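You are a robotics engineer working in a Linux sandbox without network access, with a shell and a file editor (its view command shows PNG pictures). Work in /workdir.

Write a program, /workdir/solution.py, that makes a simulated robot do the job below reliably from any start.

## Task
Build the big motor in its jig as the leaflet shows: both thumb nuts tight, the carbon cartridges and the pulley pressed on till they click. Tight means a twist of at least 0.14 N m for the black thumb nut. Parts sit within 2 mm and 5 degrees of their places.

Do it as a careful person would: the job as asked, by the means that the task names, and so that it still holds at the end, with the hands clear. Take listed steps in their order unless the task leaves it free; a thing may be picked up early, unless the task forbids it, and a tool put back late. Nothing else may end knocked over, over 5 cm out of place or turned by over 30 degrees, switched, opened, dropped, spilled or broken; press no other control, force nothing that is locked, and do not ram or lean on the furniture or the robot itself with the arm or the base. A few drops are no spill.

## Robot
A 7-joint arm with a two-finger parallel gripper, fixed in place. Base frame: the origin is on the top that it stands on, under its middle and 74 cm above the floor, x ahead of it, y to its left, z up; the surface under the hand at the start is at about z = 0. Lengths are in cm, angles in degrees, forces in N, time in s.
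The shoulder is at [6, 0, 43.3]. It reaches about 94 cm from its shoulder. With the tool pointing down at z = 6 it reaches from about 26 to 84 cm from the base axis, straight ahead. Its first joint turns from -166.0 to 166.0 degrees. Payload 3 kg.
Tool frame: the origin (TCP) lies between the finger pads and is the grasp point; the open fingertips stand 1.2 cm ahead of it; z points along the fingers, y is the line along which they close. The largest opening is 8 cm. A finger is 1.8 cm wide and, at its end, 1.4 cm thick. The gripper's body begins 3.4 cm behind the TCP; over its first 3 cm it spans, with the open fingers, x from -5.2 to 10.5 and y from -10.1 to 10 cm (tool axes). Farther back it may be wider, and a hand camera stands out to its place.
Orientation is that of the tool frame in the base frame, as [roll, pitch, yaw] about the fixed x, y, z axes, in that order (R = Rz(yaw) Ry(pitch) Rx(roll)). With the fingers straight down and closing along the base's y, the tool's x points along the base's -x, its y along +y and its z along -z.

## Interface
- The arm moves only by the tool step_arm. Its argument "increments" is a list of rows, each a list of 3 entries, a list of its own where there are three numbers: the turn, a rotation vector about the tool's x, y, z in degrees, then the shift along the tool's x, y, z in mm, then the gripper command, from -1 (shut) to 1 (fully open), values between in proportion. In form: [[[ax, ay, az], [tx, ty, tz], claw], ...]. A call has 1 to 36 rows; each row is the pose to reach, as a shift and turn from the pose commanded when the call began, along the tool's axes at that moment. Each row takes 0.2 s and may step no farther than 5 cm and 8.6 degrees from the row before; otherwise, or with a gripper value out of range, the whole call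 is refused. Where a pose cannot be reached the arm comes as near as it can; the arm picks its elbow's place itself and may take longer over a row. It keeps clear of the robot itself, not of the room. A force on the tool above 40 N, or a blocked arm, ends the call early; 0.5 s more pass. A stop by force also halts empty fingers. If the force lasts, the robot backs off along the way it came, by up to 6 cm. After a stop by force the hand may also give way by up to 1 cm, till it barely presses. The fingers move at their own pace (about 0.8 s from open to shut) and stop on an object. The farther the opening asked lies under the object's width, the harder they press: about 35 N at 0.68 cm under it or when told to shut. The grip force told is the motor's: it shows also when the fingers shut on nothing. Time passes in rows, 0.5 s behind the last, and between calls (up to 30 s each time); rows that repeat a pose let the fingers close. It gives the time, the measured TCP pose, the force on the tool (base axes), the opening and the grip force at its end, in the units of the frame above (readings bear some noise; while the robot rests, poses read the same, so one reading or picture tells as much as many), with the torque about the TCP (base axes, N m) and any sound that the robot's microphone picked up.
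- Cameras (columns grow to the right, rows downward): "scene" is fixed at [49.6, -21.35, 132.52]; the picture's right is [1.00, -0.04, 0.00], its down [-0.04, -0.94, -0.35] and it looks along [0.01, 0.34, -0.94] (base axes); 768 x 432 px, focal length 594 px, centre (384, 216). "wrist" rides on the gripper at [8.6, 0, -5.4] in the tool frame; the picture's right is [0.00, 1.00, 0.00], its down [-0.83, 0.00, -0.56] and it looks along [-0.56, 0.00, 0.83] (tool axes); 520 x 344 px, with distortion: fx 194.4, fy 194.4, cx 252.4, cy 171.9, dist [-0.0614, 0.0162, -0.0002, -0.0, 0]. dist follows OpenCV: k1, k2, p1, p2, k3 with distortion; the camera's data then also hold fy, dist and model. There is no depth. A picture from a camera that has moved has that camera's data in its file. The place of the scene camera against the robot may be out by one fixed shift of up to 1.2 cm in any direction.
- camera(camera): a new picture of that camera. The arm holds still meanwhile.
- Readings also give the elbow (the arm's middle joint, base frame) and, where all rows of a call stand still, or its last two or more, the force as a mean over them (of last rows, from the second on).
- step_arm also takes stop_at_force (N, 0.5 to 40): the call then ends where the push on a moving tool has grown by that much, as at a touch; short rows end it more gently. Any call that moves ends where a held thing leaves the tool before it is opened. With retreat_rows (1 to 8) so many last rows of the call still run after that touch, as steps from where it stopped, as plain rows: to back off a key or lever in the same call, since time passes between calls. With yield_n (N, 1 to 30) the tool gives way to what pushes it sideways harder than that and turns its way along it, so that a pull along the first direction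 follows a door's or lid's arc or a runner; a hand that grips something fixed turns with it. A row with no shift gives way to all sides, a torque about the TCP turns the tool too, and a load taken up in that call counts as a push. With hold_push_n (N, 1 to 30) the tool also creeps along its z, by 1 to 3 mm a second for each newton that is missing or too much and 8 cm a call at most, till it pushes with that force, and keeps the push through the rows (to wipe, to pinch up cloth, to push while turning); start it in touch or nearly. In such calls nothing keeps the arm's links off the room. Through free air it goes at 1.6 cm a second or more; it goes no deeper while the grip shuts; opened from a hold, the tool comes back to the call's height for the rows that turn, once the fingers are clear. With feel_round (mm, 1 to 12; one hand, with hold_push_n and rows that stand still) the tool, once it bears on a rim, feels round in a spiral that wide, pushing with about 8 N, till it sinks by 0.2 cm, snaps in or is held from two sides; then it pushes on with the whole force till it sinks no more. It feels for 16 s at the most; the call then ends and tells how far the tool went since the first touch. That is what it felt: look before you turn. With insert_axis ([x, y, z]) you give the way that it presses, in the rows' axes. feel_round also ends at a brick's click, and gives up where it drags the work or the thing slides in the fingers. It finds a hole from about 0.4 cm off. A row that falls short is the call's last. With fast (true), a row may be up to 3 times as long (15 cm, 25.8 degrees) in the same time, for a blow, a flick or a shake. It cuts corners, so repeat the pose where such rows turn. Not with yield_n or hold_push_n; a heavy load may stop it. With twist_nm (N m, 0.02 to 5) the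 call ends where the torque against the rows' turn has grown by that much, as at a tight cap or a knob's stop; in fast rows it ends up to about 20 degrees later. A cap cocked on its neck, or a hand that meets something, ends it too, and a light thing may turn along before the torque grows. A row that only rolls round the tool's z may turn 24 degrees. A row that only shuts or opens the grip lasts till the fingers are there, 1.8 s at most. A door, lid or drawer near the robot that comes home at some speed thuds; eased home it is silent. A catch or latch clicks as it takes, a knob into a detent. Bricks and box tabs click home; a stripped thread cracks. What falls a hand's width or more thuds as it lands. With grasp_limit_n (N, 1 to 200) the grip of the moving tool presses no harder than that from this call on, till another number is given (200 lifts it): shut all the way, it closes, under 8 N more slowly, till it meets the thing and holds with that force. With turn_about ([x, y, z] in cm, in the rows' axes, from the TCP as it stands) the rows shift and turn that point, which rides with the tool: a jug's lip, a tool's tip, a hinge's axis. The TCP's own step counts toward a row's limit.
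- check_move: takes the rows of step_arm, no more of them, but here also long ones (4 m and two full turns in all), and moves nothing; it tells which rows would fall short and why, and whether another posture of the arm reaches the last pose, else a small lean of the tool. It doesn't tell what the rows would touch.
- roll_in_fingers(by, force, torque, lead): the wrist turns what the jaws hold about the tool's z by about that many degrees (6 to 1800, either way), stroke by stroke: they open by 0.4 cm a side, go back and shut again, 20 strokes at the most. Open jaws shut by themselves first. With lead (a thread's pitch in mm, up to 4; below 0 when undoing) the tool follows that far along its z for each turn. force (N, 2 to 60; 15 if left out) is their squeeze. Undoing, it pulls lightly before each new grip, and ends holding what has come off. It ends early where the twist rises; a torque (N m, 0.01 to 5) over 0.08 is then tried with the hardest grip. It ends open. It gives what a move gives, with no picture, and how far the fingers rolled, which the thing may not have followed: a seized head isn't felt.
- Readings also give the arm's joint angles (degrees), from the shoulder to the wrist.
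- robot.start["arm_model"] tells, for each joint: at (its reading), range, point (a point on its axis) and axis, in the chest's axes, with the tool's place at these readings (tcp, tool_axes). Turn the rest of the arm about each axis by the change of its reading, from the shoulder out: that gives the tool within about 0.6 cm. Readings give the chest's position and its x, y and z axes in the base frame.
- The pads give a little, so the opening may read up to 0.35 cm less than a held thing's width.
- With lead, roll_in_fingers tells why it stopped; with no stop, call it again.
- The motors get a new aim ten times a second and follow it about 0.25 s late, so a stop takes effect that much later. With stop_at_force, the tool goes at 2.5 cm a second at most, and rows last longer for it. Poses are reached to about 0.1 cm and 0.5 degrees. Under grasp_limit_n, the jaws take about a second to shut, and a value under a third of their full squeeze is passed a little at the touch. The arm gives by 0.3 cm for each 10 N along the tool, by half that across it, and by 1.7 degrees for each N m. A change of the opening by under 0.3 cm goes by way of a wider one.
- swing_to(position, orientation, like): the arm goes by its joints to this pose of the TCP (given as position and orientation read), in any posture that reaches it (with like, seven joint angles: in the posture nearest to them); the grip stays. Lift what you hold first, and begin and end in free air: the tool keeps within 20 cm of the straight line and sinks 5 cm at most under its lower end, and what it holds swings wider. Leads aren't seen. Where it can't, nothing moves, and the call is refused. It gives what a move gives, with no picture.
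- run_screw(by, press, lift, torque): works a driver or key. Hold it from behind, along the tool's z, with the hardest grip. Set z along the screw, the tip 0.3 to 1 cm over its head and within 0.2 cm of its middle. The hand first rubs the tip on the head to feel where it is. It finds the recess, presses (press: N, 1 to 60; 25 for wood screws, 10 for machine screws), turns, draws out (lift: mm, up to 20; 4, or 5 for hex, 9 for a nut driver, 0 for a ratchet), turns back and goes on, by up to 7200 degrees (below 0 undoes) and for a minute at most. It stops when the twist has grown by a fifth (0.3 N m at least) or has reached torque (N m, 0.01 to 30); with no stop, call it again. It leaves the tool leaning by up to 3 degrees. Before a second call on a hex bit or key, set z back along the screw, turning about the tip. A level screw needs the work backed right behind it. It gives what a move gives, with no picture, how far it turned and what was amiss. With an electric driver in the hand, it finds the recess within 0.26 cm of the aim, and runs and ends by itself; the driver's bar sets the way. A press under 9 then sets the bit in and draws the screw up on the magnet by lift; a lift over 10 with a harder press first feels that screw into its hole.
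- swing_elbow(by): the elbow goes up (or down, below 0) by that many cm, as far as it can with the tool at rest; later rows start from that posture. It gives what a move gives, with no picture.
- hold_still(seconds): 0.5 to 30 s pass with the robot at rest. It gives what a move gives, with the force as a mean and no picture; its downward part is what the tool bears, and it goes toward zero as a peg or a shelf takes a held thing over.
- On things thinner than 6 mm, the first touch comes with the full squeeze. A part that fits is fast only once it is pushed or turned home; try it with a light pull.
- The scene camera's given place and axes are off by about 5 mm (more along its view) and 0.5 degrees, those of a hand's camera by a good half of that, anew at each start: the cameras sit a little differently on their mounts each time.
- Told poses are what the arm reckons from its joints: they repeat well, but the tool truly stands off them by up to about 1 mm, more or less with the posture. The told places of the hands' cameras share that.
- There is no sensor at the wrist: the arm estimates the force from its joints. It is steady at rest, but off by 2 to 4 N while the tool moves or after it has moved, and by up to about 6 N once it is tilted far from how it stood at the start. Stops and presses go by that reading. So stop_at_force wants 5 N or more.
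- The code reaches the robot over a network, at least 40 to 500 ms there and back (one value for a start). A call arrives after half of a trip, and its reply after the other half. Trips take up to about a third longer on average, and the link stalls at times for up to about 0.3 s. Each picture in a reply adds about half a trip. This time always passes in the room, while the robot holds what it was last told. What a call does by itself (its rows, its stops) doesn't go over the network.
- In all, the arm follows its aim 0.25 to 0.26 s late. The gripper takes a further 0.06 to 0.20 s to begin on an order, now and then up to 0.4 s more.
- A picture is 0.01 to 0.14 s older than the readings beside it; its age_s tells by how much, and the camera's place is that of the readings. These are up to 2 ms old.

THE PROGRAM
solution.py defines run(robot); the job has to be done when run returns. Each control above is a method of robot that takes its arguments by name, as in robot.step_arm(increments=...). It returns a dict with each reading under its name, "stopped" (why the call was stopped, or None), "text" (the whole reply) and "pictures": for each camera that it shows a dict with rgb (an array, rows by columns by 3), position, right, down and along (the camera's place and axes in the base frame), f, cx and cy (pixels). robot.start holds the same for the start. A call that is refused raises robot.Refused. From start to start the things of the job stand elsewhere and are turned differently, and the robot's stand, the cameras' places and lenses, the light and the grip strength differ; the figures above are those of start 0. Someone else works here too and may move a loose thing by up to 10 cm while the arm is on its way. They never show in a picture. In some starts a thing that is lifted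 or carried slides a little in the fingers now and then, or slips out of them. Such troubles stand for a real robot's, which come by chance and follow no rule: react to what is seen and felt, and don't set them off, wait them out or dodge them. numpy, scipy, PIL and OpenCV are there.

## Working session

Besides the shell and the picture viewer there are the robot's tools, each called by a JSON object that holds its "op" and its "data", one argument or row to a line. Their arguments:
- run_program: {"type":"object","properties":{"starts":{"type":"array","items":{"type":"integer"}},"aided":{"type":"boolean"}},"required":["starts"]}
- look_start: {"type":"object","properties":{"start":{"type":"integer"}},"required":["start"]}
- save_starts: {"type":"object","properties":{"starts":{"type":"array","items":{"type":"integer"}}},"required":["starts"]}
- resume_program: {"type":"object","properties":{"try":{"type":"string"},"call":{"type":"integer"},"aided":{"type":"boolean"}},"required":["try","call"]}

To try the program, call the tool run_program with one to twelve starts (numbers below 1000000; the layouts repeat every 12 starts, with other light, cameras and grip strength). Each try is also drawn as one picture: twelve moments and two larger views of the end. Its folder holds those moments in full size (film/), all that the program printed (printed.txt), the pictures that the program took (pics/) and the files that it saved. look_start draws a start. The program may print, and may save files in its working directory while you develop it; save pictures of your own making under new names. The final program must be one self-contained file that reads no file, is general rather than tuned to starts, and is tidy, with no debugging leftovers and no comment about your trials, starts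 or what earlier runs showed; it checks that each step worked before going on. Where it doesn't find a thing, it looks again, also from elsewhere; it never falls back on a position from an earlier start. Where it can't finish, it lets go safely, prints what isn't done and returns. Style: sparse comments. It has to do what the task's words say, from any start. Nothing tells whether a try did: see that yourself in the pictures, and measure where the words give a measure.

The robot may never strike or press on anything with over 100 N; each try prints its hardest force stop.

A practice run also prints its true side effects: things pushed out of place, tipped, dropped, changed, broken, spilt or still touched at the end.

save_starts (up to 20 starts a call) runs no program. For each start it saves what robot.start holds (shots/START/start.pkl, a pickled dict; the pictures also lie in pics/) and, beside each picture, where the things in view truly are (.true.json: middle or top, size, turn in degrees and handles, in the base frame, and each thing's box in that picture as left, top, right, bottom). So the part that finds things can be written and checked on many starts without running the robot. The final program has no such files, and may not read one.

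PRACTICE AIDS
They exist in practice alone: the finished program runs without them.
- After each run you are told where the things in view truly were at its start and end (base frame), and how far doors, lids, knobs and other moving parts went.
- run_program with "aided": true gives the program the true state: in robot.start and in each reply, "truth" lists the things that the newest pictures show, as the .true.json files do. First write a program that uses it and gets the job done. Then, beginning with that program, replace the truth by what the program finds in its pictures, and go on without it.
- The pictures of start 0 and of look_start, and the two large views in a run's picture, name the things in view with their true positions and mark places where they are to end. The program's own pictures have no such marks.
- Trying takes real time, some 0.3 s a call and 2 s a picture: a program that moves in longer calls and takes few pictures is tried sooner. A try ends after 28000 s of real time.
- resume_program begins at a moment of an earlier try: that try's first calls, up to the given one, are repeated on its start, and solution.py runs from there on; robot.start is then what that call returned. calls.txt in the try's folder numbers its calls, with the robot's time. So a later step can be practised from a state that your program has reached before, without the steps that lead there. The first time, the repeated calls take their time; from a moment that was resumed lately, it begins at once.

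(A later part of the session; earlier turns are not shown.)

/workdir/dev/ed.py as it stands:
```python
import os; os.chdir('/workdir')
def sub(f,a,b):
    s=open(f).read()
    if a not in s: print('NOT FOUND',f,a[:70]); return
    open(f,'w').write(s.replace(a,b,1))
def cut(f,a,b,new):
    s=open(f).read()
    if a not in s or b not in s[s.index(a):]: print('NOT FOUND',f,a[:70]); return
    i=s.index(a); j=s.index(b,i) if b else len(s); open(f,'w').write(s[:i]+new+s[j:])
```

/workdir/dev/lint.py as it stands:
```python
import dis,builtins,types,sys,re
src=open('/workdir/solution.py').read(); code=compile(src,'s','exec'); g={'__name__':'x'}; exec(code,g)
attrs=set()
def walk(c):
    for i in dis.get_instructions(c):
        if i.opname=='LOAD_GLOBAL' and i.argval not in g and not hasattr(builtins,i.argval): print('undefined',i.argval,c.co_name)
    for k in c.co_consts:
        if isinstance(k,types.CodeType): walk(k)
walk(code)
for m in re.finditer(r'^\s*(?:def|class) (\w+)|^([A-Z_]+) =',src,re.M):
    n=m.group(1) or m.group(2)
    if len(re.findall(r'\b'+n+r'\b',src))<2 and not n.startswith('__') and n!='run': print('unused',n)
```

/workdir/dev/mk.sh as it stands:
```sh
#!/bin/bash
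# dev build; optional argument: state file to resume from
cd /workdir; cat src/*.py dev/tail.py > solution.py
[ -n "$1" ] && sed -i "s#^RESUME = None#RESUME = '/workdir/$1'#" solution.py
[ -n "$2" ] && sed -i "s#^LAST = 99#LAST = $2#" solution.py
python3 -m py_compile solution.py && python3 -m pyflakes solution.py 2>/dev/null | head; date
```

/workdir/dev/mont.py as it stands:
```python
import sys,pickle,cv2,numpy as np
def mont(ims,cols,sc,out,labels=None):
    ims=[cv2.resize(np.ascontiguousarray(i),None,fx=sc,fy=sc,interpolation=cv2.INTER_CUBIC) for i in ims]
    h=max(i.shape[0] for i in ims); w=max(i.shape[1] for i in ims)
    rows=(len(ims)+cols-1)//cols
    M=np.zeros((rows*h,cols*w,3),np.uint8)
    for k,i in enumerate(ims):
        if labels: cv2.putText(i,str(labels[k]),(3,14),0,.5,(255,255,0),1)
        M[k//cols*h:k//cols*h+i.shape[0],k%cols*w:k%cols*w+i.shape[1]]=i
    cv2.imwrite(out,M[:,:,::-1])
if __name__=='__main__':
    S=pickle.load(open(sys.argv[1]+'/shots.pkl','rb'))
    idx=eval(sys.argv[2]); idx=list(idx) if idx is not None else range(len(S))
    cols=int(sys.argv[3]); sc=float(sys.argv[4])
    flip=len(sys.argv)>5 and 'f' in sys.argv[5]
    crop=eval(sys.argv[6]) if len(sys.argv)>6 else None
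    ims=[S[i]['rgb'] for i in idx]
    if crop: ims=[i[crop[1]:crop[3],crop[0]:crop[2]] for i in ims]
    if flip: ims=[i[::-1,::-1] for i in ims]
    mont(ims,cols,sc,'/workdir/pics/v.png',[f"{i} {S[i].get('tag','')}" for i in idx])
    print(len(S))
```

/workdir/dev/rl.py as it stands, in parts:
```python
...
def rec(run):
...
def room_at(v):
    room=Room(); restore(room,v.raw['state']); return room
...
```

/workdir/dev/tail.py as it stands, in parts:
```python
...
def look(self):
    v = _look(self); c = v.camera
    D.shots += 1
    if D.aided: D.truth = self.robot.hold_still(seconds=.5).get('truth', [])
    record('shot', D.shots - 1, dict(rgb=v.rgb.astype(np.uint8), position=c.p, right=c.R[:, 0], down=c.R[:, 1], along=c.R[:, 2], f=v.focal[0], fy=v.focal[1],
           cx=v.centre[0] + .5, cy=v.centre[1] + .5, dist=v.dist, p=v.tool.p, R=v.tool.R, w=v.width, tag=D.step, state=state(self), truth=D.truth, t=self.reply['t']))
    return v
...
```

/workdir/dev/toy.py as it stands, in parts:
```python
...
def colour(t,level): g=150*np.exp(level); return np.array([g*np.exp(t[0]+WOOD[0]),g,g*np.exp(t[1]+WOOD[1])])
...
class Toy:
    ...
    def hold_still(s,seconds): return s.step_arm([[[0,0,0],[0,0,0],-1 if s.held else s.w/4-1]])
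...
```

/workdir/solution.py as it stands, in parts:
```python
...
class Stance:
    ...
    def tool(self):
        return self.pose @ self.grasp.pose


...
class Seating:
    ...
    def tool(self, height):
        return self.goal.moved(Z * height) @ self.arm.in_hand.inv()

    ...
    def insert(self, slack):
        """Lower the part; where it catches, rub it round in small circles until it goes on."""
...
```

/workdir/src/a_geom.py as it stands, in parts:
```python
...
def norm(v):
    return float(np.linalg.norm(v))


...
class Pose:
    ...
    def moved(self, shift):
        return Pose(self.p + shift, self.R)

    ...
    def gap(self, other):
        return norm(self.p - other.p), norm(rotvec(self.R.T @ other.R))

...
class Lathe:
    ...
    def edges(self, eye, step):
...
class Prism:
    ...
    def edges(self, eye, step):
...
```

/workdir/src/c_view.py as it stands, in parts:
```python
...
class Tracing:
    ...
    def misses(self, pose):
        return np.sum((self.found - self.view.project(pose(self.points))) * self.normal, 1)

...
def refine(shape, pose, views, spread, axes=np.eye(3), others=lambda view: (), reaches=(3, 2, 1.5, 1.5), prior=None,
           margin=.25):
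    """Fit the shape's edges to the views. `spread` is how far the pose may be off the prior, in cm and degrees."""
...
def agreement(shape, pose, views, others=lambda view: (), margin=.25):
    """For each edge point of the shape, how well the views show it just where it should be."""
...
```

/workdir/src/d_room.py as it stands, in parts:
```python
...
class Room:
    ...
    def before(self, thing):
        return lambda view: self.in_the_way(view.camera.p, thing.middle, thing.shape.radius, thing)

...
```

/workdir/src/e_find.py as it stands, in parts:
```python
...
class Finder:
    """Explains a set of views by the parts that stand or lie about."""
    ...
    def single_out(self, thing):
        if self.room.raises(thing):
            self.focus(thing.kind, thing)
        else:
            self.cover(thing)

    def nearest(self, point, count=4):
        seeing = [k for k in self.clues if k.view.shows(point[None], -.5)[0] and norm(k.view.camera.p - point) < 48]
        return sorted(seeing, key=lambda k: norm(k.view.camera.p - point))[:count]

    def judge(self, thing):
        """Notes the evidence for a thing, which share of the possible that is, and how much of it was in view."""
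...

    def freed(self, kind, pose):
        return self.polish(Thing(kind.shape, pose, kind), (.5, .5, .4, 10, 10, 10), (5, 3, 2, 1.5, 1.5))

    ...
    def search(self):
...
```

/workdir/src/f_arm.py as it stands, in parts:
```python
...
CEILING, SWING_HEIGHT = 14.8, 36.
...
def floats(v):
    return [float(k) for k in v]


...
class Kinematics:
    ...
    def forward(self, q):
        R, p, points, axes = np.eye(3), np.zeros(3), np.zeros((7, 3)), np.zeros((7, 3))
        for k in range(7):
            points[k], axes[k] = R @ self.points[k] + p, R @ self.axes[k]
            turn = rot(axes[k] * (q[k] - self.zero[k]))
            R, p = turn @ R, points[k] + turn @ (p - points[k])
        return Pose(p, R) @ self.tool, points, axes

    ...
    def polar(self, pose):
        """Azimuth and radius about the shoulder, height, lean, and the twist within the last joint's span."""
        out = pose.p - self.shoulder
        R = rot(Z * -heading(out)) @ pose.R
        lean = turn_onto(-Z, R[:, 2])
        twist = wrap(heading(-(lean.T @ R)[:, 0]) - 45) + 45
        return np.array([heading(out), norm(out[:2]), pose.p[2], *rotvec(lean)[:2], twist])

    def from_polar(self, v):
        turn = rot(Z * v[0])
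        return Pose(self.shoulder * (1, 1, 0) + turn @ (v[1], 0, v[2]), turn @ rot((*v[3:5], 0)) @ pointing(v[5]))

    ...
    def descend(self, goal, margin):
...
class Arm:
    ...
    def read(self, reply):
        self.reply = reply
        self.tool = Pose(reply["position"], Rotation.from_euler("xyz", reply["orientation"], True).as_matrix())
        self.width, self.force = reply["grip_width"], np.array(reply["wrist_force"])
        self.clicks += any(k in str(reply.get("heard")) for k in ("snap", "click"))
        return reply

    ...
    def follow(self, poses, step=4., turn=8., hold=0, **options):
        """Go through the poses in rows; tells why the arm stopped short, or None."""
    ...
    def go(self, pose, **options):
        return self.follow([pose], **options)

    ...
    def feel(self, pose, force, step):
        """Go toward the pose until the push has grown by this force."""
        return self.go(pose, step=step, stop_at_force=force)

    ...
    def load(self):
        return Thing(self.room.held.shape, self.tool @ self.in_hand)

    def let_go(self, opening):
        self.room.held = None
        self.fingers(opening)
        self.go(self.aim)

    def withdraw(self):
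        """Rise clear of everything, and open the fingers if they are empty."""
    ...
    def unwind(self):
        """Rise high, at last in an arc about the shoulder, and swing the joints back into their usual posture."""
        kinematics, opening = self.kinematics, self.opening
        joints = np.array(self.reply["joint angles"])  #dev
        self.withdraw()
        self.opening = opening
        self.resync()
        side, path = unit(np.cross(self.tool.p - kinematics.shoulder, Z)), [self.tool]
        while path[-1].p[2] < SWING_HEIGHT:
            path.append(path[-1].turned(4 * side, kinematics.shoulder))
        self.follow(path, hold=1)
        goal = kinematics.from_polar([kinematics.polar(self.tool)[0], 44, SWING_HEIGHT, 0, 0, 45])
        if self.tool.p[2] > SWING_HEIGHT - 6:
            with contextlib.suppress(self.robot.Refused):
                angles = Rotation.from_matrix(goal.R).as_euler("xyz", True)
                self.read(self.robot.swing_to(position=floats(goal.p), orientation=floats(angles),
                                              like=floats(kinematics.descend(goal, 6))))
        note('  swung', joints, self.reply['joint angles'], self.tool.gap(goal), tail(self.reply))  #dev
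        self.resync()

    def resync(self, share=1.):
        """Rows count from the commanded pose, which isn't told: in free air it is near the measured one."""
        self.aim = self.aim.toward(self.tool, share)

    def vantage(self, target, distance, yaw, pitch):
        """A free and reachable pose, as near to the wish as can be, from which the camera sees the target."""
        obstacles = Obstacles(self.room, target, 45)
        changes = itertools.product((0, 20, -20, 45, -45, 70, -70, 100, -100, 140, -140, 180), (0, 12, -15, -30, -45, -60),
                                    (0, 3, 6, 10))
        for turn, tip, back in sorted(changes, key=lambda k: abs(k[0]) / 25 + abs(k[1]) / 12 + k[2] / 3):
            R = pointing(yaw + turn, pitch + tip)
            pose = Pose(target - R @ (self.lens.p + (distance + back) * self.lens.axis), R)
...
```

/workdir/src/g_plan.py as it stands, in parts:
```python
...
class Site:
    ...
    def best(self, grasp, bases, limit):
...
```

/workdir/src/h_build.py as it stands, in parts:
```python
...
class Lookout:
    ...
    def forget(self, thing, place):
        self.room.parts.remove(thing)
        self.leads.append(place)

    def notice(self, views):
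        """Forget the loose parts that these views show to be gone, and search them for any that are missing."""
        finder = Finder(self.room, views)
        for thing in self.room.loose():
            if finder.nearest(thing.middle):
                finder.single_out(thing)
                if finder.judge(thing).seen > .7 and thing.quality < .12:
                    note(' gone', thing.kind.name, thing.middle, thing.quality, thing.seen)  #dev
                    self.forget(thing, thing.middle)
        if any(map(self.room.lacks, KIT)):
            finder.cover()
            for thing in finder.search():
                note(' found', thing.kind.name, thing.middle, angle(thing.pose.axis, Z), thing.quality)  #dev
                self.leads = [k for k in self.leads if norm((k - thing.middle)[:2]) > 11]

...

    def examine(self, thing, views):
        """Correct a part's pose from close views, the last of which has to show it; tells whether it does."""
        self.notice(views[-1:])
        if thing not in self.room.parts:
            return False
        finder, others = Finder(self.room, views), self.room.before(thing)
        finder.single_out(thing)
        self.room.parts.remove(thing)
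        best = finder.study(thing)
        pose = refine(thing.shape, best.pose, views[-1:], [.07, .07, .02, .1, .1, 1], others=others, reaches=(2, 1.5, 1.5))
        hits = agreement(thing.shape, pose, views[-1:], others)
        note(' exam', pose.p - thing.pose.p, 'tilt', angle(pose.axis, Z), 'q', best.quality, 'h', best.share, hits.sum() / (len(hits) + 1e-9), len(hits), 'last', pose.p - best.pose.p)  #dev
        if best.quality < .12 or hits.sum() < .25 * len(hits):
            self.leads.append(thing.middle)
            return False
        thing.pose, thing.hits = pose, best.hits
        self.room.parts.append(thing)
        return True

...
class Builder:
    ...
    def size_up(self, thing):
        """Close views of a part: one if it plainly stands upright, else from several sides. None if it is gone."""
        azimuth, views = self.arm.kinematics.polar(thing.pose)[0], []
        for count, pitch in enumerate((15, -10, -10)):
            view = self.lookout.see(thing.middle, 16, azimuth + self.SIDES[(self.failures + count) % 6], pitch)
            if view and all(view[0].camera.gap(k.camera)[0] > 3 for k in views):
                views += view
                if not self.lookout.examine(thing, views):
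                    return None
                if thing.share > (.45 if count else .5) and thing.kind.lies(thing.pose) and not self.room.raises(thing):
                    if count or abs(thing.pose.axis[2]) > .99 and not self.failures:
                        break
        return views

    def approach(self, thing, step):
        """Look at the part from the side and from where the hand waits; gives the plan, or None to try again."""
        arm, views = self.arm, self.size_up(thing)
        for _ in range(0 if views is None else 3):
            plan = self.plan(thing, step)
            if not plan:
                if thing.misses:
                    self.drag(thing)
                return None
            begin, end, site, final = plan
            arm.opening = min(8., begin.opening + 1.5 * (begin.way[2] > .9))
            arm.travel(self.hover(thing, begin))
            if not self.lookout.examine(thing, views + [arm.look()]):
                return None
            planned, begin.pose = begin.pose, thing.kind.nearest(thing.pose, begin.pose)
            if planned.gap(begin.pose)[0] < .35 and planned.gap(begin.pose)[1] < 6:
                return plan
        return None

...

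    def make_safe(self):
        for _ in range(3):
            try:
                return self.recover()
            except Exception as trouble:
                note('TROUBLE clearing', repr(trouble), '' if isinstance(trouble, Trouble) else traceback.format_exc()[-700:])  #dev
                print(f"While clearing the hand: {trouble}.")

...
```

```bash
cd /workdir && python3 - <<'E'
import sys; sys.path.insert(0,'dev')
from ed import *
cut('src/f_arm.py',"""        goal = kinematics.from_polar([kinematics.polar(self.tool)[0], 44""","""    def resync(""","""        goal = kinematics.from_polar([kinematics.polar(self.tool)[0], 44, SWING_HEIGHT, 0, 0, 45])
        for _ in range(3):
            self.resync()
            if self.tool.p[2] < SWING_HEIGHT - 6 or self.swing(goal):
                break
        note('  swung', joints, self.reply['joint angles'], self.tool.gap(goal), tail(self.reply))  #dev
        self.resync()

    def swing(self, goal):
        \"\"\"Go by the joints. Where that is refused, go a little of the way in rows, off the joints' ends.\"\"\"
        posture, joints = self.kinematics.descend(goal, 6), np.array(self.reply["joint angles"])
        try:
            angles = Rotation.from_matrix(goal.R).as_euler("xyz", True)
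            self.read(self.robot.swing_to(position=floats(goal.p), orientation=floats(angles), like=floats(posture)))
            return True
        except self.robot.Refused:
            self.follow([self.kinematics.forward(joints + k * (posture - joints))[0] for k in (.05, .1, .15)], hold=1)
            return False

""")
E
grep -n contextlib src/*.py
cat > dev/swingtest.py <<'E'


import pickle
def note(*a): print(*a)
def tail(r): return r['text'][-100:]
class Count:
    def __init__(s, r):
        s.r, s.Refused = r, r.Refused
        s.start = pickle.load(open('/workdir/shots/2/start.pkl', 'rb'))
    def __getattr__(s, k):
        def f(**kw):
            try: r = getattr(s.r, k)(**kw)
            except s.Refused as e:
                note('   REFUSED', k, str(e)[:400]); raise
            print(k, r.get('position'), r.get('orientation'), r.get('grip_width'), r.get('joint angles'), r.get('stopped'))
            return r
        return f
def run(robot):
    robot = Count(robot)
    arm = Arm(robot, Room()); arm.read(robot.hold_still(seconds=.5)); arm.resync(); arm.opening = 0.
    goal = arm.kinematics.from_polar([arm.kinematics.polar(arm.tool)[0], 44, SWING_HEIGHT, 0, 0, 45])
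    for _ in range(3):
        arm.resync()
        if arm.swing(goal): break
E
cat src/a_geom.py src/b_models.py src/c_view.py src/d_room.py src/e_find.py src/f_arm.py dev/swingtest.py > solution.py; python3 -m py_compile solution.py
```

```text
src/a_geom.py:1:import contextlib
```

{"op": "resume_program", "data": {
  "try": "027_start87",
  "call": 66
}}

```text
start 87: the program ran to its end; ended at 122 s after 7 calls; force stops 0; side effects: dm bearing0 is still touched; picture: runs/030_start87/film.png
truly, at the start (base frame, cm): red pole piece middle [38.0, 7.4, 2.1], turned 147.0 degrees; blue pole piece middle [32.8, 30.1, 3.9], turned 62.0 degrees; ball bearing middle [38.5, 16.0, 3.0], turned 0.0 degrees; ball bearing middle [63.5, 16.0, 3.0], turned 0.0 degrees; armature middle [16.6, 31.0, 7.3], turned 44.0 degrees; steel motor housing middle [40.8, 34.7, 4.8], turned 82.0 degrees; motor end plate middle [78.7, 37.7, 2.5], turned 46.0 degrees; white impeller middle [86.6, 23.2, 2.7], turned 145.0 degrees; black thumb nut middle [71.9, 19.0, 2.5], turned 42.0 degrees; black thumb nut middle [85.0, 13.2, 2.5], turned -2.0 degrees; carbon cartridge middle [50.4, 15.2, 3.3], turned 155.0 degrees; carbon cartridge middle [80.1, 22.8, 3.3], turned 96.0 degrees; brass pulley middle [50.7, 7.6, 0.7], turned 43.0 degrees; motor end bell middle [51.0, 20.5, 6.2], turned 0.0 degrees; big motor board middle [51.0, 27.5, 2.6], turned 0.0 degrees
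truly, at the end (base frame, cm): red pole piece middle [38.0, 7.4, 2.1], turned 147.0 degrees; ball bearing middle [59.3, 29.1, 41.3], turned -26.0 degrees; ball bearing middle [63.5, 16.0, 3.0], turned 0.0 degrees; armature middle [16.6, 31.0, 7.3], turned 44.0 degrees; brass spacer middle [23.4, 9.9, 0.8], turned 98.0 degrees; motor end plate middle [78.7, 37.7, 2.5], turned 46.0 degrees; white impeller middle [86.6, 23.2, 2.7], turned 145.0 degrees; black thumb nut middle [71.9, 19.0, 2.5], turned 42.0 degrees; black thumb nut middle [85.0, 13.2, 2.5], turned -2.0 degrees; carbon cartridge middle [50.4, 15.2, 3.3], turned 155.0 degrees; carbon cartridge middle [80.1, 22.8, 3.3], turned 96.0 degrees; brass pulley middle [50.7, 7.6, 0.7], turned 43.0 degrees; motor end bell middle [51.0, 20.5, 6.2], turned 0.0 degrees; big motor board middle [51.0, 27.5, 2.6], turned 0.0 degrees
hold_still [50.65, 21.31, 38.95] [-164.0, 24.0, -119.3] 2.1 [95.6, 12.4, -80.1, 119.8, -150.3, -32.3, 119.9] None
   REFUSED swing_to it found no way there; nothing moved
step_arm [53.34, 26.89, 39.07] [-158.5, 34.7, -113.0] 2.1 [85.4, 9.0, -68.4, 123.0, -128.9, -20.8, 96.7] None
   REFUSED swing_to it found no way there; nothing moved
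step_arm [56.27, 28.87, 40.54] [-150.6, 38.7, -110.2] 2.1 [72.0, 5.9, -53.3, 124.2, -116.7, -10.9, 83.1] None
   REFUSED swing_to it found no way there; nothing moved
step_arm [58.47, 28.77, 42.06] [-144.2, 38.2, -110.4] 2.1 [83.9, 5.3, -64.8, 126.4, -101.4, -3.8, 67.9] None
```

```bash
cd /workdir && sed -n 49,56p runs/027_start87/log.txt | cut -c1-200; grep -n HEARD runs/027_start*/log.txt | grep -v snap | cut -c1-160; python3 - <<'E'
s=open('dev/swingtest.py').read()
i=s.index("    for _ in range(3):")
s=s[:i]+'''    K = arm.kinematics
    posture, joints = K.descend(goal, 6), np.array(arm.reply["joint angles"])
    def swing(q):
        g = K.forward(q)[0]
        try:
            arm.read(robot.swing_to(position=floats(g.p), orientation=floats(Rotation.from_matrix(g.R).as_euler("xyz", True)), like=floats(q)))
            return True
        except robot.Refused:
            return False
    for k in np.arange(1, 9) / 8:
        q = joints + k * (posture - joints)
        print('want', np.round(q)); swing(q)
'''
open('dev/swingtest.py','w').write(s)
E
cat src/a_geom.py src/b_models.py src/c_view.py src/d_room.py src/e_find.py src/f_arm.py dev/swingtest.py > solution.py; python3 -m py_compile solution.py
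```

```text
TROUBLE clearing Trouble("the arm didn't get there (out of reach)")  #19
STEP 0 lower bearing call 125 t 165.80 cpu 43.58 MB 262 [44, 19, -43, 109, -150, -33, 116] #19
  swung [44.30 18.90 -43.10 109.40 -149.60 -33.00 116.00] [49.3, 14.8, -46.9, 108.9, -153.8, -32.4, 119.8] (11.31278608071925, 31.70004876788571)  #19
   HEARD thud 177.40 #19
 exam [-0.08 0.04 0.02] tilt 0.01 q 0.89 h 0.65 0.65 131 last [-0.00 0.00 0.00] #20
  swung [28.70 52.60 -21.50 90.30 -146.30 -27.90 -21.30] [16.7, -12.8, -1.4, 144.3, -0.3, 48.7, -44.6] (0.02683344605490965, 0.2137070465429696)  #20
  study 0.64 0.63 0.63 0.62 False 2 #21
 exam [0.02 0.03 0.03] tilt 0.01 q 0.81 h 0.64 0.62 134 last [0.01 0.01 0.00] #21
runs/027_start87/log.txt:52:   HEARD thud 177.40 #19
runs/027_start89/log.txt:124:   HEARD thud 415.20 #55
```

{"op": "resume_program", "data": {
  "try": "027_start87",
  "call": 66
}}

```text
start 87: the program ran to its end; ended at 128 s after 9 calls; force stops 0; side effects: dm bearing0 is still touched; picture: runs/031_start87/film.png
truly, at the start (base frame, cm): red pole piece middle [38.0, 7.4, 2.1], turned 147.0 degrees; blue pole piece middle [32.8, 30.1, 3.9], turned 62.0 degrees; ball bearing middle [38.5, 16.0, 3.0], turned 0.0 degrees; ball bearing middle [63.5, 16.0, 3.0], turned 0.0 degrees; armature middle [16.6, 31.0, 7.3], turned 44.0 degrees; steel motor housing middle [40.8, 34.7, 4.8], turned 82.0 degrees; motor end plate middle [78.7, 37.7, 2.5], turned 46.0 degrees; white impeller middle [86.6, 23.2, 2.7], turned 145.0 degrees; black thumb nut middle [71.9, 19.0, 2.5], turned 42.0 degrees; black thumb nut middle [85.0, 13.2, 2.5], turned -2.0 degrees; carbon cartridge middle [50.4, 15.2, 3.3], turned 155.0 degrees; carbon cartridge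 middle [80.1, 22.8, 3.3], turned 96.0 degrees; brass pulley middle [50.7, 7.6, 0.7], turned 43.0 degrees; motor end bell middle [51.0, 20.5, 6.2], turned 0.0 degrees; big motor board middle [51.0, 27.5, 2.6], turned 0.0 degrees
truly, at the end (base frame, cm): red pole piece middle [38.0, 7.4, 2.1], turned 147.0 degrees; blue pole piece middle [32.8, 30.1, 3.9], turned 62.0 degrees; ball bearing middle [45.7, 19.0, 34.8], turned 0.0 degrees; ball bearing middle [63.5, 16.0, 3.0], turned 0.0 degrees; armature middle [16.6, 31.0, 7.3], turned 44.0 degrees; steel motor housing middle [40.8, 34.7, 4.8], turned 82.0 degrees; brass spacer middle [23.4, 9.9, 0.8], turned 98.0 degrees; motor end plate middle [78.7, 37.7, 2.5], turned 46.0 degrees; white impeller middle [86.6, 23.2, 2.7], turned 145.0 degrees; black thumb nut middle [71.9, 19.0, 2.5], turned 42.0 degrees; black thumb nut middle [85.0, 13.2, 2.5], turned -2.0 degrees; carbon cartridge middle [50.4, 15.2, 3.3], turned 155.0 degrees; carbon cartridge middle [80.1, 22.8, 3.3], turned 96.0 degrees; brass pulley middle [50.7, 7.6, 0.7], turned 43.0 degrees; motor end bell middle [51.0, 20.5, 6.2], turned 0.0 degrees; big motor board middle [51.0, 27.5, 2.6], turned 0.0 degrees
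hold_still [50.65, 21.31, 38.95] [-164.0, 24.0, -119.3] 2.1 [95.6, 12.4, -80.1, 119.8, -150.3, -32.3, 119.9] None
want [  87.    9.  -70.  123. -132.  -22.   99.]
swing_to [52.82, 26.24, 38.74] [-159.5, 33.5, -113.5] 2.1 [87.4, 9.3, -70.7, 123.2, -130.8, -22.0, 98.4] None
want [  78.    6.  -60.  126. -113.  -12.   79.]
swing_to [55.7, 28.57, 40.12] [-151.8, 38.3, -110.4] 2.1 [73.0, 5.7, -54.6, 125.1, -116.4, -11.7, 82.2] None
want [ 69.   3. -50. 129. -94.  -2.  58.]
swing_to [58.26, 28.28, 41.56] [-145.2, 36.9, -110.9] 2.1 [69.5, 2.8, -50.2, 129.2, -93.5, -1.8, 57.5] None
want [ 61.  -0. -40. 132. -75.   8.  37.]
swing_to [59.67, 26.08, 42.0] [-143.1, 30.9, -114.8] 2.1 [69.6, -0.2, -49.0, 132.0, -76.0, 8.3, 38.2] None
want [ 52.  -3. -30. 135. -56.  18.  17.]
swing_to [59.13, 22.97, 41.39] [-146.5, 21.6, -119.2] 2.1 [52.9, -3.5, -31.2, 135.2, -56.0, 18.3, 16.5] None
want [ 43.  -7. -20. 138. -38.  28.  -4.]
swing_to [56.46, 20.33, 39.72] [-153.6, 11.1, -120.8] 2.1 [41.5, -6.5, -18.5, 138.2, -37.5, 28.3, -3.6] None
want [ 34. -10. -10. 141. -19.  38. -24.]
swing_to [51.75, 18.82, 37.66] [-165.3, 2.9, -117.2] 2.1 [34.5, -9.8, -10.3, 141.5, -18.7, 38.0, -24.5] None
want [ 26. -13.   0. 144.  -0.  49. -45.]
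swing_to [45.68, 18.96, 35.99] [179.9, 0.0, -109.6] 2.1 [25.2, -12.9, 0.3, 144.4, 0.2, 48.6, -45.1] None
```

```bash
cd /workdir && python3 - <<'E'
import sys; sys.path.insert(0,'dev')
from ed import *
cut('src/f_arm.py',"""        goal = kinematics.from_polar([kinematics.polar(self.tool)[0], 44""","""    def resync(""","""        goal = kinematics.from_polar([kinematics.polar(self.tool)[0], 44, SWING_HEIGHT, 0, 0, 45])
        wound, usual = np.array(self.reply["joint angles"]), kinematics.descend(goal, 6)
        if self.tool.p[2] > SWING_HEIGHT - 6 and not self.swing(usual):
            for posture in np.linspace(wound, usual, 9)[1:]:
                self.swing(posture)
        note('  swung', joints, self.reply['joint angles'], self.tool.gap(goal), tail(self.reply))  #dev
        self.resync()

    def swing(self, posture):
        \"\"\"Go to these joint angles, if that keeps the tool high; tells whether the arm went.\"\"\"
        pose = self.kinematics.forward(posture)[0]
        if pose.p[2] > SWING_HEIGHT - 10:
            with contextlib.suppress(self.robot.Refused):
                angles = Rotation.from_matrix(pose.R).as_euler("xyz", True)
                self.read(self.robot.swing_to(position=floats(pose.p), orientation=floats(angles), like=floats(posture)))
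                return True
        return False

""")
sub('src/h_build.py',"""            if finder.nearest(thing.middle):
                finder.single_out(thing)
                if finder.judge(thing).seen > .7 and thing.quality < .12:
                    note(' gone', thing.kind.name, thing.middle, thing.quality, thing.seen)  #dev
                    self.forget(thing, thing.middle)
""","""            if finder.misses(thing):
                note(' gone', thing.kind.name, thing.middle, thing.quality, thing.seen)  #dev
                self.forget(thing, thing.middle)
""")
sub('src/e_find.py',"""    def freed(self, kind, pose):""","""    def misses(self, thing):
        \"\"\"Whether the views show a part's place without it. Glare may take its colour, but not its edges.\"\"\"
        views = [k.view for k in self.nearest(thing.middle)]
        if not views:
            return False
        self.single_out(thing)
        if self.judge(thing).seen <= .7 or thing.quality >= .12:
            return False
        others = self.room.before(thing)
        pose = refine(thing.shape, thing.pose, views, [.1, .1, .02, .1, .1, 2], others=others, reaches=(2, 1.5, 1.5))
        hits = agreement(thing.shape, pose, views, others)
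        note('  edges', hits.sum(), len(hits))  #dev
        return hits.sum() < .45 * len(hits) + 3

    def freed(self, kind, pose):""")
sub('src/h_build.py',"thing.pose, thing.hits = pose, best.hits","thing.pose, thing.hits, thing.quality = pose, best.hits, best.quality")
sub('src/h_build.py',"""                        break
        return views
""","""                        break
        if views and thing.share < .42 and thing.quality < .4 and not thing.doubtful:
            note(' weak', thing.share, thing.quality)  #dev
            thing.misses += 1
            return None
        return views
""")
sub('src/h_build.py','''else from several sides. None if it is gone."""''','''else from several sides. None if they leave doubt."""''')
cut('src/h_build.py',"""    def make_safe(self):""","""            except Exception as trouble:
                note('TROUBLE clearing'""","""    def set_down(self):
        \"\"\"The last resort: lower what is held straight down until it rests on something, and let go.\"\"\"
        arm, thing = self.arm, self.room.held
        arm.resync()
        if thing:
            arm.feel(arm.aim.moved(-Z * arm.aim.p[2]), 8, .4)
            arm.resync()
            self.lookout.forget(thing, arm.tool.p)
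            arm.let_go(min(8., arm.width + 1.2))
        arm.withdraw()

    def make_safe(self):
        for way in [self.recover] * 3 + [self.set_down] * 2:
            try:
                return way()
""")
E
dev/mk.sh; cat dev/rl.py; grep -n -B3 -A3 STOPPED runs/027_start{84,86,90}/log.txt | cut -c1-330
```

```text
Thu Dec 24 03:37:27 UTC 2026
# replay helpers: from rl import *
import glob,pickle,sys,os
for f in sorted(glob.glob('/workdir/src/*.py'))+['/workdir/dev/tail.py']:
    exec(compile(open(f).read(),f,'exec'))
sys.path.insert(0,'/workdir/dev')
from mont import mont
def note(*a): print(*map(fmt,a))
def record(*a): pass
def folder(run): return sorted(glob.glob(f'/workdir/runs/{run}*'))[-1]
def rec(run):
    V={}
    with open(folder(run)+'/rec.pkl','rb') as f:
        while True:
            try: a=pickle.load(f)
            except Exception: break
            if a[0]=='shot':
                s=a[2]; T=Pose(s['p'],s['R']); v=View(s,T,s['w'],T.inv()@Pose(s['position'],np.column_stack([s[k] for k in ('right','down','along')]))@Pose(*s['state'].get('mount',((0,0,0),)))); v.raw=s; v.tag=s['tag']; v.fits=[]; v.n=a[1]; V[a[1]]=v
            elif a[0]=='fit': V[a[1]].fits.append((KINDS[a[2]].shape,Pose(*a[3:])))
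            elif a[0]=='jig': V[a[1]].fits.append((BELL,Pose(*a[2:])))
    return V
def room_at(v):
    room=Room(); restore(room,v.raw['state']); return room
class Still(Arm):
    def __init__(s,v):
        st=v.raw['state']; s.room=room_at(v); s.kinematics=Kinematics(pickle.load(open('/workdir/shots/2/start.pkl','rb')))
        s.tool,s.width,s.aim,s.opening,s.lens=v.tool,v.width,Pose(*st['aim']),st['opening'],Pose(*st['lens']); s.in_hand=st['in_hand'] and Pose(*st['in_hand']); s.look=lambda:v
    def reaches(s,p): return True
def overlay(v,items,half=70,sc=3.5,centre=None,flip=True,margin=.12,others=()):
    uvs=[seen_edges(v,sh,po,others,spacing=2.5,margin=margin)[1] for sh,po in items]
    c=v.project(items[0][1](items[0][0].middle) if centre is None else centre)
    o=np.round(c-half).astype(int)
    im=cv2.warpAffine(v.rgb,np.array([[1/sc,0,o[0]],[0,1/sc,o[1]]],float),(int(2*half*sc),)*2,flags=cv2.INTER_CUBIC|cv2.WARP_INVERSE_MAP).clip(0,255)
    im=(255*(im/255)**.75).astype(np.uint8)
    for uv,col in zip(uvs,[(0,255,0),(0,255,255),(255,0,255),(255,255,0)]*9):
        for p in uv: cv2.circle(im,tuple(np.round((p-o)*sc*16).astype(int).tolist()),16,col,-1,cv2.LINE_AA,4)
    return np.ascontiguousarray(im[::-1,::-1]) if flip else im
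def show(V,idx,cols=3,half=70,sc=3,dz=2.,draw=True,parts=False,centre=None):
    ims=[]
    for i in idx:
        v=V[i]; items=list(v.fits)+([(t.shape,t.pose) for t in room_at(v).things() if t.kind] if parts else [])
        ims.append(overlay(v,items if draw else [],half,sc,v.tool(Z*dz) if centre is None else centre) if half else v.rgb[::-1,::-1])
    mont(ims,cols,1 if half else sc,'/workdir/pics/v.png',[f'{i} {V[i].tag}' for i in idx])
runs/027_start84/log.txt-31- inhand 0.81 0.40 [0.00 -0.02 0.00] [-0.02 0.47 -0.01] w 2.14 #22
runs/027_start84/log.txt-32- anchor [-0.04 -0.00 -0.06] -0.12 #22
runs/027_start84/log.txt-33-  down? 0.09 0.40 #22
runs/027_start84/log.txt:34:   STOPPED stops so far: 1, the hardest at 40 N | stopped in row 12: the force on the tool passed its limit at 40 N (the readings are from after the stop); the commanded pose is now the measured one #22
runs/027_start84/log.txt-35-  press [-0.06 0.11 0.03] [1.50 0.00 -0.30] #22
runs/027_start84/log.txt-36- verify 110 [-0.00 0.02 0.02] 0.53 [-0.05 -0.03 0.30] 0.53 [-0.00 0.01 0.84] 0.32 q [0.00 0.00] #23
runs/027_start84/log.txt-37-STEP 1 blue pole piece call 87 t 149.20 cpu 52.28 MB 262 [8, 21, 21, 141, -20, 21, 7] #23
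--
runs/027_start86/log.txt-31- inhand 0.92 0.36 [0.02 0.01 -0.00] [-0.05 1.16 -0.00] w 2.11 #22
runs/027_start86/log.txt-32- anchor [-0.01 -0.01 -0.05] -0.10 #22
runs/027_start86/log.txt-33-  down? 0.07 0.40 #22
runs/027_start86/log.txt:34:   STOPPED stops so far: 1, the hardest at 40 N | stopped in row 1: the force on the tool passed its limit at 40 N (the readings are from after the stop); the commanded pose is now the measured one #22
runs/027_start86/log.txt-35-  press [-0.01 -0.01 0.08] [-1.80 -0.50 1.00] #22
runs/027_start86/log.txt-36- verify 96 [0.00 -0.01 -0.03] 0.61 [-0.05 -0.05 0.27] 0.59 [-0.02 0.02 0.80] 0.37 q [0.00 0.00] #23
runs/027_start86/log.txt-37-STEP 1 blue pole piece call 86 t 145.90 cpu 45.42 MB 262 [8, 20, 10, 141, -10, 19, -14] #23
--
runs/027_start86/log.txt-40-  study 0.75 0.69 0.75 0.69 False 2 #25
runs/027_start86/log.txt-41- exam [-0.00 0.04 -0.00] tilt 0.06 q 0.81 h 0.75 0.80 152 last [-0.00 0.02 0.00] #25
runs/027_start86/log.txt-42- grip [-0.01 -0.01 0.06] 0.76 0.77 [-0.90 0.10 0.10] #25
runs/027_start86/log.txt:43:   STOPPED stops so far: 1, the hardest at 40 N | stopped in row 4: the held thing left the tool; the commanded pose is now the measured one #25
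runs/027_start86/log.txt-44-TROUBLE the blue pole piece slipped out of the fingers 164.70 stops so far: 1, the hardest at 40 N | stopped in row 4: the held thing left the tool; the commanded pose is now the measured one [11.9, -2.6, 55.8, 169.7, 11.9, 11.7, -110.8] #25
runs/027_start86/log.txt-45-STEP 1 blue pole piece call 100 t 169.70 cpu 49.16 MB 262 [11, -2, 56, 169, 8, 14, -108] #25
runs/027_start86/log.txt-46- found blue pole piece [20.50 29.64 2.40] 90.00 0.79 #27
--
runs/027_start86/log.txt-184-  study 0.68 0.55 0.68 0.55 False 2 #81
runs/027_start86/log.txt-185- exam [-0.02 0.02 0.01] tilt 0.02 q 0.89 h 0.68 0.63 88 last [-0.00 0.01 0.00] #81
runs/027_start86/log.txt-186- grip [-0.04 0.00 -0.01] 1.95 2.05 [-1.60 -0.50 -0.20] #81
runs/027_start86/log.txt:187:   STOPPED stops so far: 1, the hardest at 40 N | stopped in row 7: the held thing left the tool; the commanded pose is now the measured one #81
runs/027_start86/log.txt-188-TROUBLE the thumb nut slipped out of the fingers 646.80 stops so far: 1, the hardest at 40 N | stopped in row 7: the held thing left the tool; the commanded pose is now the measured one [-62.2, 12.6, 43.5, 165.1, -54.1, 10.8, -6.6] #81
runs/027_start86/log.txt-189-STEP 8 first thumb nut call 384 t 651.70 cpu 130.01 MB 268 [-68, 10, 52, 167, -45, 11, -14] #81
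runs/027_start86/log.txt-190- found thumb nut [37.05 -2.39 0.66] 0.01 0.62 #83
--
runs/027_start90/log.txt-52- exam [-0.00 -0.04 -0.02] tilt 90.17 q 0.88 h 0.73 0.77 156 last [-0.02 -0.04 0.01] #30
runs/027_start90/log.txt-53- grip [0.02 0.01 0.02] 4.18 4.20 [-0.30 0.10 0.20] #30
runs/027_start90/log.txt-54- inhand 1.38 0.92 [0.01 -0.02 -0.07] [-0.14 0.57 0.04] w 4.18 #31
runs/027_start90/log.txt:55:   STOPPED stops so far: 1, the hardest at 40 N | stopped in row 11: the force on the tool passed its limit at 40 N (the readings are from after the stop); the commanded pose is now the measured one #31
runs/027_start90/log.txt-56- put [0.07 -0.03 0.01] [-0.90 1.10 -0.20] #31
runs/027_start90/log.txt-57- exam [-3.94 1.74 -0.21] tilt 89.99 q 0.92 h 0.74 0.73 141 last [0.00 0.00 -0.00] #32
runs/027_start90/log.txt-58-  study 0.74 0.67 0.75 0.68 False 2 #33
```

```bash
cd /workdir && cat > dev/gones.py <<'E'
import sys; sys.path.insert(0,'dev')
from rl import *
import re
for d in sorted(glob.glob('runs/02[4-7]_*')):
    if not os.path.exists(d+'/log.txt'): continue
    L=[l for l in open(d+'/log.txt') if l.startswith(' gone')]
    if not L: continue
    V=rec(d.split('/')[1])
    for l in L[:5]:
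        n=int(l.split('#')[-1]); p=np.array(re.search(r'\[(.*)\]',l).group(1).split(),float)
        if n not in V: continue
        room=room_at(V[n]); t=min(room.parts,key=lambda k:norm(k.middle-p))
        print(d,l.strip(),end=' -> ')
        print(Finder(room,[V[n]]).misses(t))
E
python3 dev/gones.py 2>&1 | tr -s ' ' | paste -s -d' ' | sed 's/runs\//\n/g' | cut -c1-170
```

```text
025_start73 gone blue pole piece [40.27 9.72 2.03] -0.15 1.00 #28 -> edges 40.54 142 True 
025_start74 gone pulley [46.54 4.10 0.67] 0.09 0.77 #37 -> edges 33.48 71 True 
025_start75 gone thumb nut [85.19 13.13 2.46] -0.06 1.00 #107 -> edges 30.43 100 True 
025_start76 gone thumb nut [46.57 2.45 1.04] -0.09 1.00 #101 -> edges 13.83 67 True 
025_start77 gone thumb nut [56.52 39.90 2.51] -0.62 1.00 #93 -> edges 8.98 88 True 
025_start78 gone thumb nut [81.79 14.95 0.68] -0.60 0.93 #86 -> edges 9.52 101 True 
025_start78 gone thumb nut [75.77 13.23 0.68] -0.55 1.00 #87 -> edges 4.05 57 True 
025_start80 gone red pole piece [29.93 -6.46 2.42] -0.27 0.73 #31 -> edges 24.46 116 True 
025_start80 gone red pole piece [30.21 -6.65 0.59] 0.01 0.79 #35 -> edges 25.37 142 True 
025_start80 gone red pole piece [29.97 -6.41 0.60] 0.04 0.82 #39 -> edges 34.70 142 True 
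025_start80 gone red pole piece [27.64 -4.28 0.55] -0.71 0.74 #41 -> edges 22.37 112 True 
025_start80 gone red pole piece [28.54 -6.59 0.62] -0.38 0.74 #42 -> edges 3.40 128 True 
025_start82 gone end plate [72.31 34.73 2.42] -0.50 0.99 #66 -> edges 28.36 472 True 
025_start82 gone thumb nut [84.58 22.60 0.66] -0.05 1.00 #89 -> edges 25.53 88 True 
025_start83 gone motor housing [26.74 22.22 4.80] 0.08 0.73 #30 -> edges 82.34 142 False 
025_start83 gone carbon cartridge [44.07 12.55 3.26] 0.06 1.00 #43 -> edges 13.94 74 True 
026_start73 gone blue pole piece [41.19 3.09 0.61] -0.05 3.56 #9 -> False 
027_start84 gone pulley [84.25 19.45 0.66] 0.09 0.72 #81 -> edges 13.18 70 True 
027_start86 gone thumb nut [42.06 3.40 0.67] -0.58 1.00 #77 -> edges 8.20 88 True 
027_start86 gone thumb nut [38.14 -1.23 0.66] -0.66 1.00 #78 -> edges 4.98 68 True 
027_start88 gone thumb nut [78.36 8.03 0.64] 0.00 1.00 #75 -> edges 53.94 115 True 
027_start88 gone thumb nut [78.31 8.03 0.65] -0.03 1.00 #80 -> edges 40.03 113 True 
027_start88 gone thumb nut [78.38 7.98 0.64] -0.02 1.00 #85 -> edges 49.15 112 True 
027_start88 gone thumb nut [78.35 8.01 0.65] 0.00 1.00 #90 -> edges 44.70 113 True 
027_start88 gone thumb nut [78.35 8.00 0.61] 0.03 1.00 #95 -> edges 46.81 114 True 
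027_start90 gone thumb nut [51.74 33.69 2.55] -0.70 1.00 #83 -> edges 0.72 91 True 
027_start92 gone red pole piece [29.68 -6.76 2.40] -0.34 0.75 #31 -> edges 26.22 104 True 
027_start94 gone thumb nut [60.74 17.81 2.46] 0.12 0.93 #60 -> edges 16.18 99 True 
027_start94 gone thumb nut [84.53 23.08 0.65] -0.08 1.00 #73 -> edges 17.94 87 True 
027_start94 gone pulley [67.36 15.20 0.79] -0.53 0.96 #102 -> edges 4.33 93 True
```

```bash
cd /workdir && python3 - <<'E'
import sys; sys.path.insert(0,'dev')
from ed import *
cut('src/e_find.py',"    def misses(self, thing):","    def freed(self","")
sub('src/h_build.py',"""            if finder.misses(thing):
                note(' gone', thing.kind.name, thing.middle, thing.quality, thing.seen)  #dev
                self.forget(thing, thing.middle)
""","""            if finder.nearest(thing.middle):
                finder.single_out(thing)
                if finder.judge(thing).seen > .7 and thing.quality < least:
                    note(' gone', thing.kind.name, thing.middle, thing.quality, thing.seen)  #dev
                    self.forget(thing, thing.middle)
""")
sub('src/h_build.py',"def notice(self, views):","def notice(self, views, least=.12):")
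sub('src/h_build.py','''    def examine(self, thing, views):
        """Correct a part's pose from close views, the last of which has to show it; tells whether it does."""
        self.notice(views[-1:])
''','''    def examine(self, thing, views, lenient=False):
        """Correct a part's pose from close views, the last of which has to show it; tells whether it does.
        A lenient look allows for glare, which can take a part's colour."""
        self.notice(views[-1:], -.25 if lenient else .12)
''')
sub('src/h_build.py',"if not self.lookout.examine(thing, views + [arm.look()]):","if not self.lookout.examine(thing, views + [arm.look()], lenient=self.failures > 1):")
E
dev/mk.sh && python3 dev/lint.py; grep -n "STEP 9" runs/027_start88/log.txt | head -2
```

```text
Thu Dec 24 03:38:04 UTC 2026
171:STEP 9 second thumb nut call 344 t 712.50 cpu 113.34 MB 277 [-26, 29, 45, 139, -46, 28, 29] #73
242:STEP 9 second thumb nut call 532 t 1145.10 cpu 152.04 MB 277 [-27, 64, 34, 75, 21, 56, 67] #130
```

```bash
cd /workdir && dev/mk.sh runs/027_start88/state344.pkl 9
```

```text
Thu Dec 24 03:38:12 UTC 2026
```

{"op": "resume_program", "data": {
  "try": "027_start88",
  "call": 344
}}

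```text
start 88: the program ran to its end; ended at 922 s after 100 calls; force stops 0; side effects: none; picture: runs/032_start88/film.png
truly, at the start (base frame, cm): red pole piece middle [31.8, 19.7, 3.9], turned -21.0 degrees; blue pole piece middle [24.9, 30.7, 3.9], turned 24.0 degrees; ball bearing middle [38.5, 16.0, 3.0], turned 0.0 degrees; ball bearing middle [63.5, 16.0, 3.0], turned 0.0 degrees; armature middle [37.6, 30.5, 7.3], turned -155.0 degrees; steel motor housing middle [33.0, 8.8, 3.0], turned 174.0 degrees; brass spacer middle [45.3, 34.5, 2.6], turned 123.0 degrees; motor end plate middle [63.9, 33.8, 2.5], turned -87.0 degrees; white impeller middle [54.7, 9.2, 0.9], turned -18.0 degrees; black thumb nut middle [47.1, 29.9, 2.5], turned -150.0 degrees; black thumb nut middle [78.4, 7.9, 0.7], turned -158.0 degrees; carbon cartridge middle [52.1, 33.5, 3.3], turned -130.0 degrees; carbon cartridge middle [76.0, 35.5, 3.3], turned 30.0 degrees; brass pulley middle [80.8, 33.0, 2.5], turned 18.0 degrees; leaflet middle [45.0, 55.5, 13.3], turned 0.0 degrees; big motor board middle [51.0, 27.5, 2.6], turned 0.0 degrees
truly, at the end (base frame, cm): ball bearing middle [51.1, 20.5, 9.8], turned -32.0 degrees; armature middle [51.1, 20.5, 7.5], turned -176.0 degrees; steel motor housing middle [51.1, 20.5, 5.4], turned -165.0 degrees; motor end plate middle [51.1, 20.5, 9.1], turned -180.0 degrees; white impeller middle [54.7, 9.2, 0.9], turned -18.0 degrees; black thumb nut middle [47.7, 20.5, 10.6], turned -86.0 degrees; black thumb nut middle [54.3, 20.5, 10.6], turned -77.0 degrees; carbon cartridge middle [52.1, 33.5, 3.3], turned -130.0 degrees; carbon cartridge middle [76.0, 35.5, 3.3], turned 30.0 degrees; brass pulley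 middle [80.8, 33.0, 2.5], turned 18.0 degrees; motor end bell middle [51.0, 20.5, 6.2], turned 0.0 degrees; big motor board middle [51.0, 27.5, 2.6], turned 0.0 degrees; leaflet middle [45.0, 55.5, 13.3], turned 0.0 degrees
The motor is built.
```

```bash
cd /workdir && grep -v study runs/032_start88/log.txt | cut -c1-150 | head -50; dev/mk.sh; awk 'length>120' src/*.py | grep -v '#dev$' | wc -l
```

```text
STEP 9 second thumb nut call 345 t 714.80 cpu 0.78 MB 107 [-26, 29, 45, 139, -46, 28, 29] #-1
 exam [-0.05 0.03 -0.00] tilt 180.00 q 0.75 h 0.68 0.67 100 last [0.01 0.01 0.00] #0
 plan False w 2.05 ov 0.84 lean 48.00 5.89 lean -32.00 2.42 [46.04 2.01 1.38] #0
 gone thumb nut [78.36 7.98 0.63] 0.06 1.00 #1
 found thumb nut [78.35 7.94 0.63] 180.00 0.81 #3
 exam [-0.03 0.09 -0.00] tilt 180.00 q 0.72 h 0.67 0.67 100 last [-0.00 -0.00 0.00] #4
 exam [-0.01 -0.03 -0.01] tilt 179.99 q 0.76 h 0.65 0.64 101 last [-0.01 -0.01 0.00] #5
 plan False w 2.05 ov 0.84 lean 48.01 5.95 lean -32.00 2.42 [46.04 2.01 1.38] #5
 gone thumb nut [78.30 8.00 0.62] 0.06 1.00 #6
 found thumb nut [78.35 7.96 0.62] 179.99 0.81 #8
 exam [-0.02 -0.02 0.02] tilt 179.99 q 0.75 h 0.64 0.64 100 last [0.00 -0.00 0.00] #9
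 exam [0.04 0.04 -0.02] tilt 179.98 q 0.76 h 0.65 0.68 102 last [0.01 0.01 0.00] #10
 plan False w 2.05 ov 0.84 lean 48.02 5.96 lean -32.00 2.42 [46.04 2.01 1.38] #10
 exam [-0.03 -0.02 -0.00] tilt 179.98 q 0.52 h 0.58 0.47 113 last [-0.00 -0.00 -0.00] #11
 grip [0.01 -0.04 -0.03] 1.89 2.05 [-2.20 0.10 0.40] #11
 inhand 1.33 0.82 [0.02 0.01 -0.03] [0.01 0.25 0.03] w 1.89 #12
 put [-0.02 0.06 -0.15] [-0.50 1.20 1.80] #12
 exam [0.00 -0.14 -0.27] tilt 90.01 q 0.60 h 0.62 0.62 95 last [0.00 0.01 0.00] #13
 exam [-0.05 0.07 0.00] tilt 90.00 q 0.70 h 0.66 0.72 94 last [-0.01 0.01 0.00] #14
 plan False w 2.05 ov 1.00 lean 42.00 5.19 lean -30.00 2.86 [46.37 2.34 0.13] #14
 exam [0.03 -0.05 -0.01] tilt 90.01 q 0.71 h 0.65 0.64 114 last [0.00 -0.02 0.00] #15
 grip [-0.01 -0.04 -0.01] 1.89 2.05 [1.20 0.80 0.70] #15
 inhand 1.25 0.80 [0.03 -0.02 -0.02] [-0.00 0.68 0.00] w 1.89 #16
 put [0.05 -0.03 0.12] [-0.80 0.50 2.20] #16
 gone thumb nut [46.57 2.47 0.91] -0.21 1.00 #17
 found thumb nut [46.31 2.14 0.63] 0.01 0.28 #17
 exam [0.01 -0.07 0.01] tilt 0.01 q 0.88 h 0.61 0.61 67 last [-0.00 -0.00 0.00] #18
 exam [-0.01 0.05 0.03] tilt 0.01 q 0.88 h 0.65 0.70 70 last [0.00 0.01 0.00] #19
 plan True w 2.05 ov 1.00 lean 0.01 0.03 lean 0.00 0.05 [54.26 20.53 9.82] #19
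 exam [-0.00 0.06 0.02] tilt 0.02 q 0.87 h 0.60 0.59 92 last [0.00 0.03 0.01] #20
 grip [0.01 -0.02 0.04] 1.96 2.05 [0.80 0.80 2.80] #20
 inhand 1.21 0.86 [0.04 -0.01 -0.07] [-0.04 -0.73 -0.00] w 1.96 #21
 anchor [-0.01 -0.05 -0.05] 0.31 #21
 inhand 1.28 0.86 [0.02 -0.01 -0.01] [-0.04 -0.05 -0.01] w 1.96 #22
 anchor [0.02 -0.06 -0.03] 0.13 #22
  stop 0.09 [-1.90 -0.60 0.90] #22
 inhand 1.21 0.78 [0.05 0.00 -0.02] [0.00 -0.63 0.00] w 1.94 #23
 anchor [0.00 -0.03 -0.06] 0.17 #23
  down? 0.08 0.20 #23
 verify 77 [-0.01 -0.01 0.07] 0.57 [-0.07 -0.06 0.18] 0.61 [0.02 -0.00 0.87] 0.31 q [0.67 1.00] #24
END call 444 cpu 14.75 MB 189 #24
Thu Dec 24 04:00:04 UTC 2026
32
```

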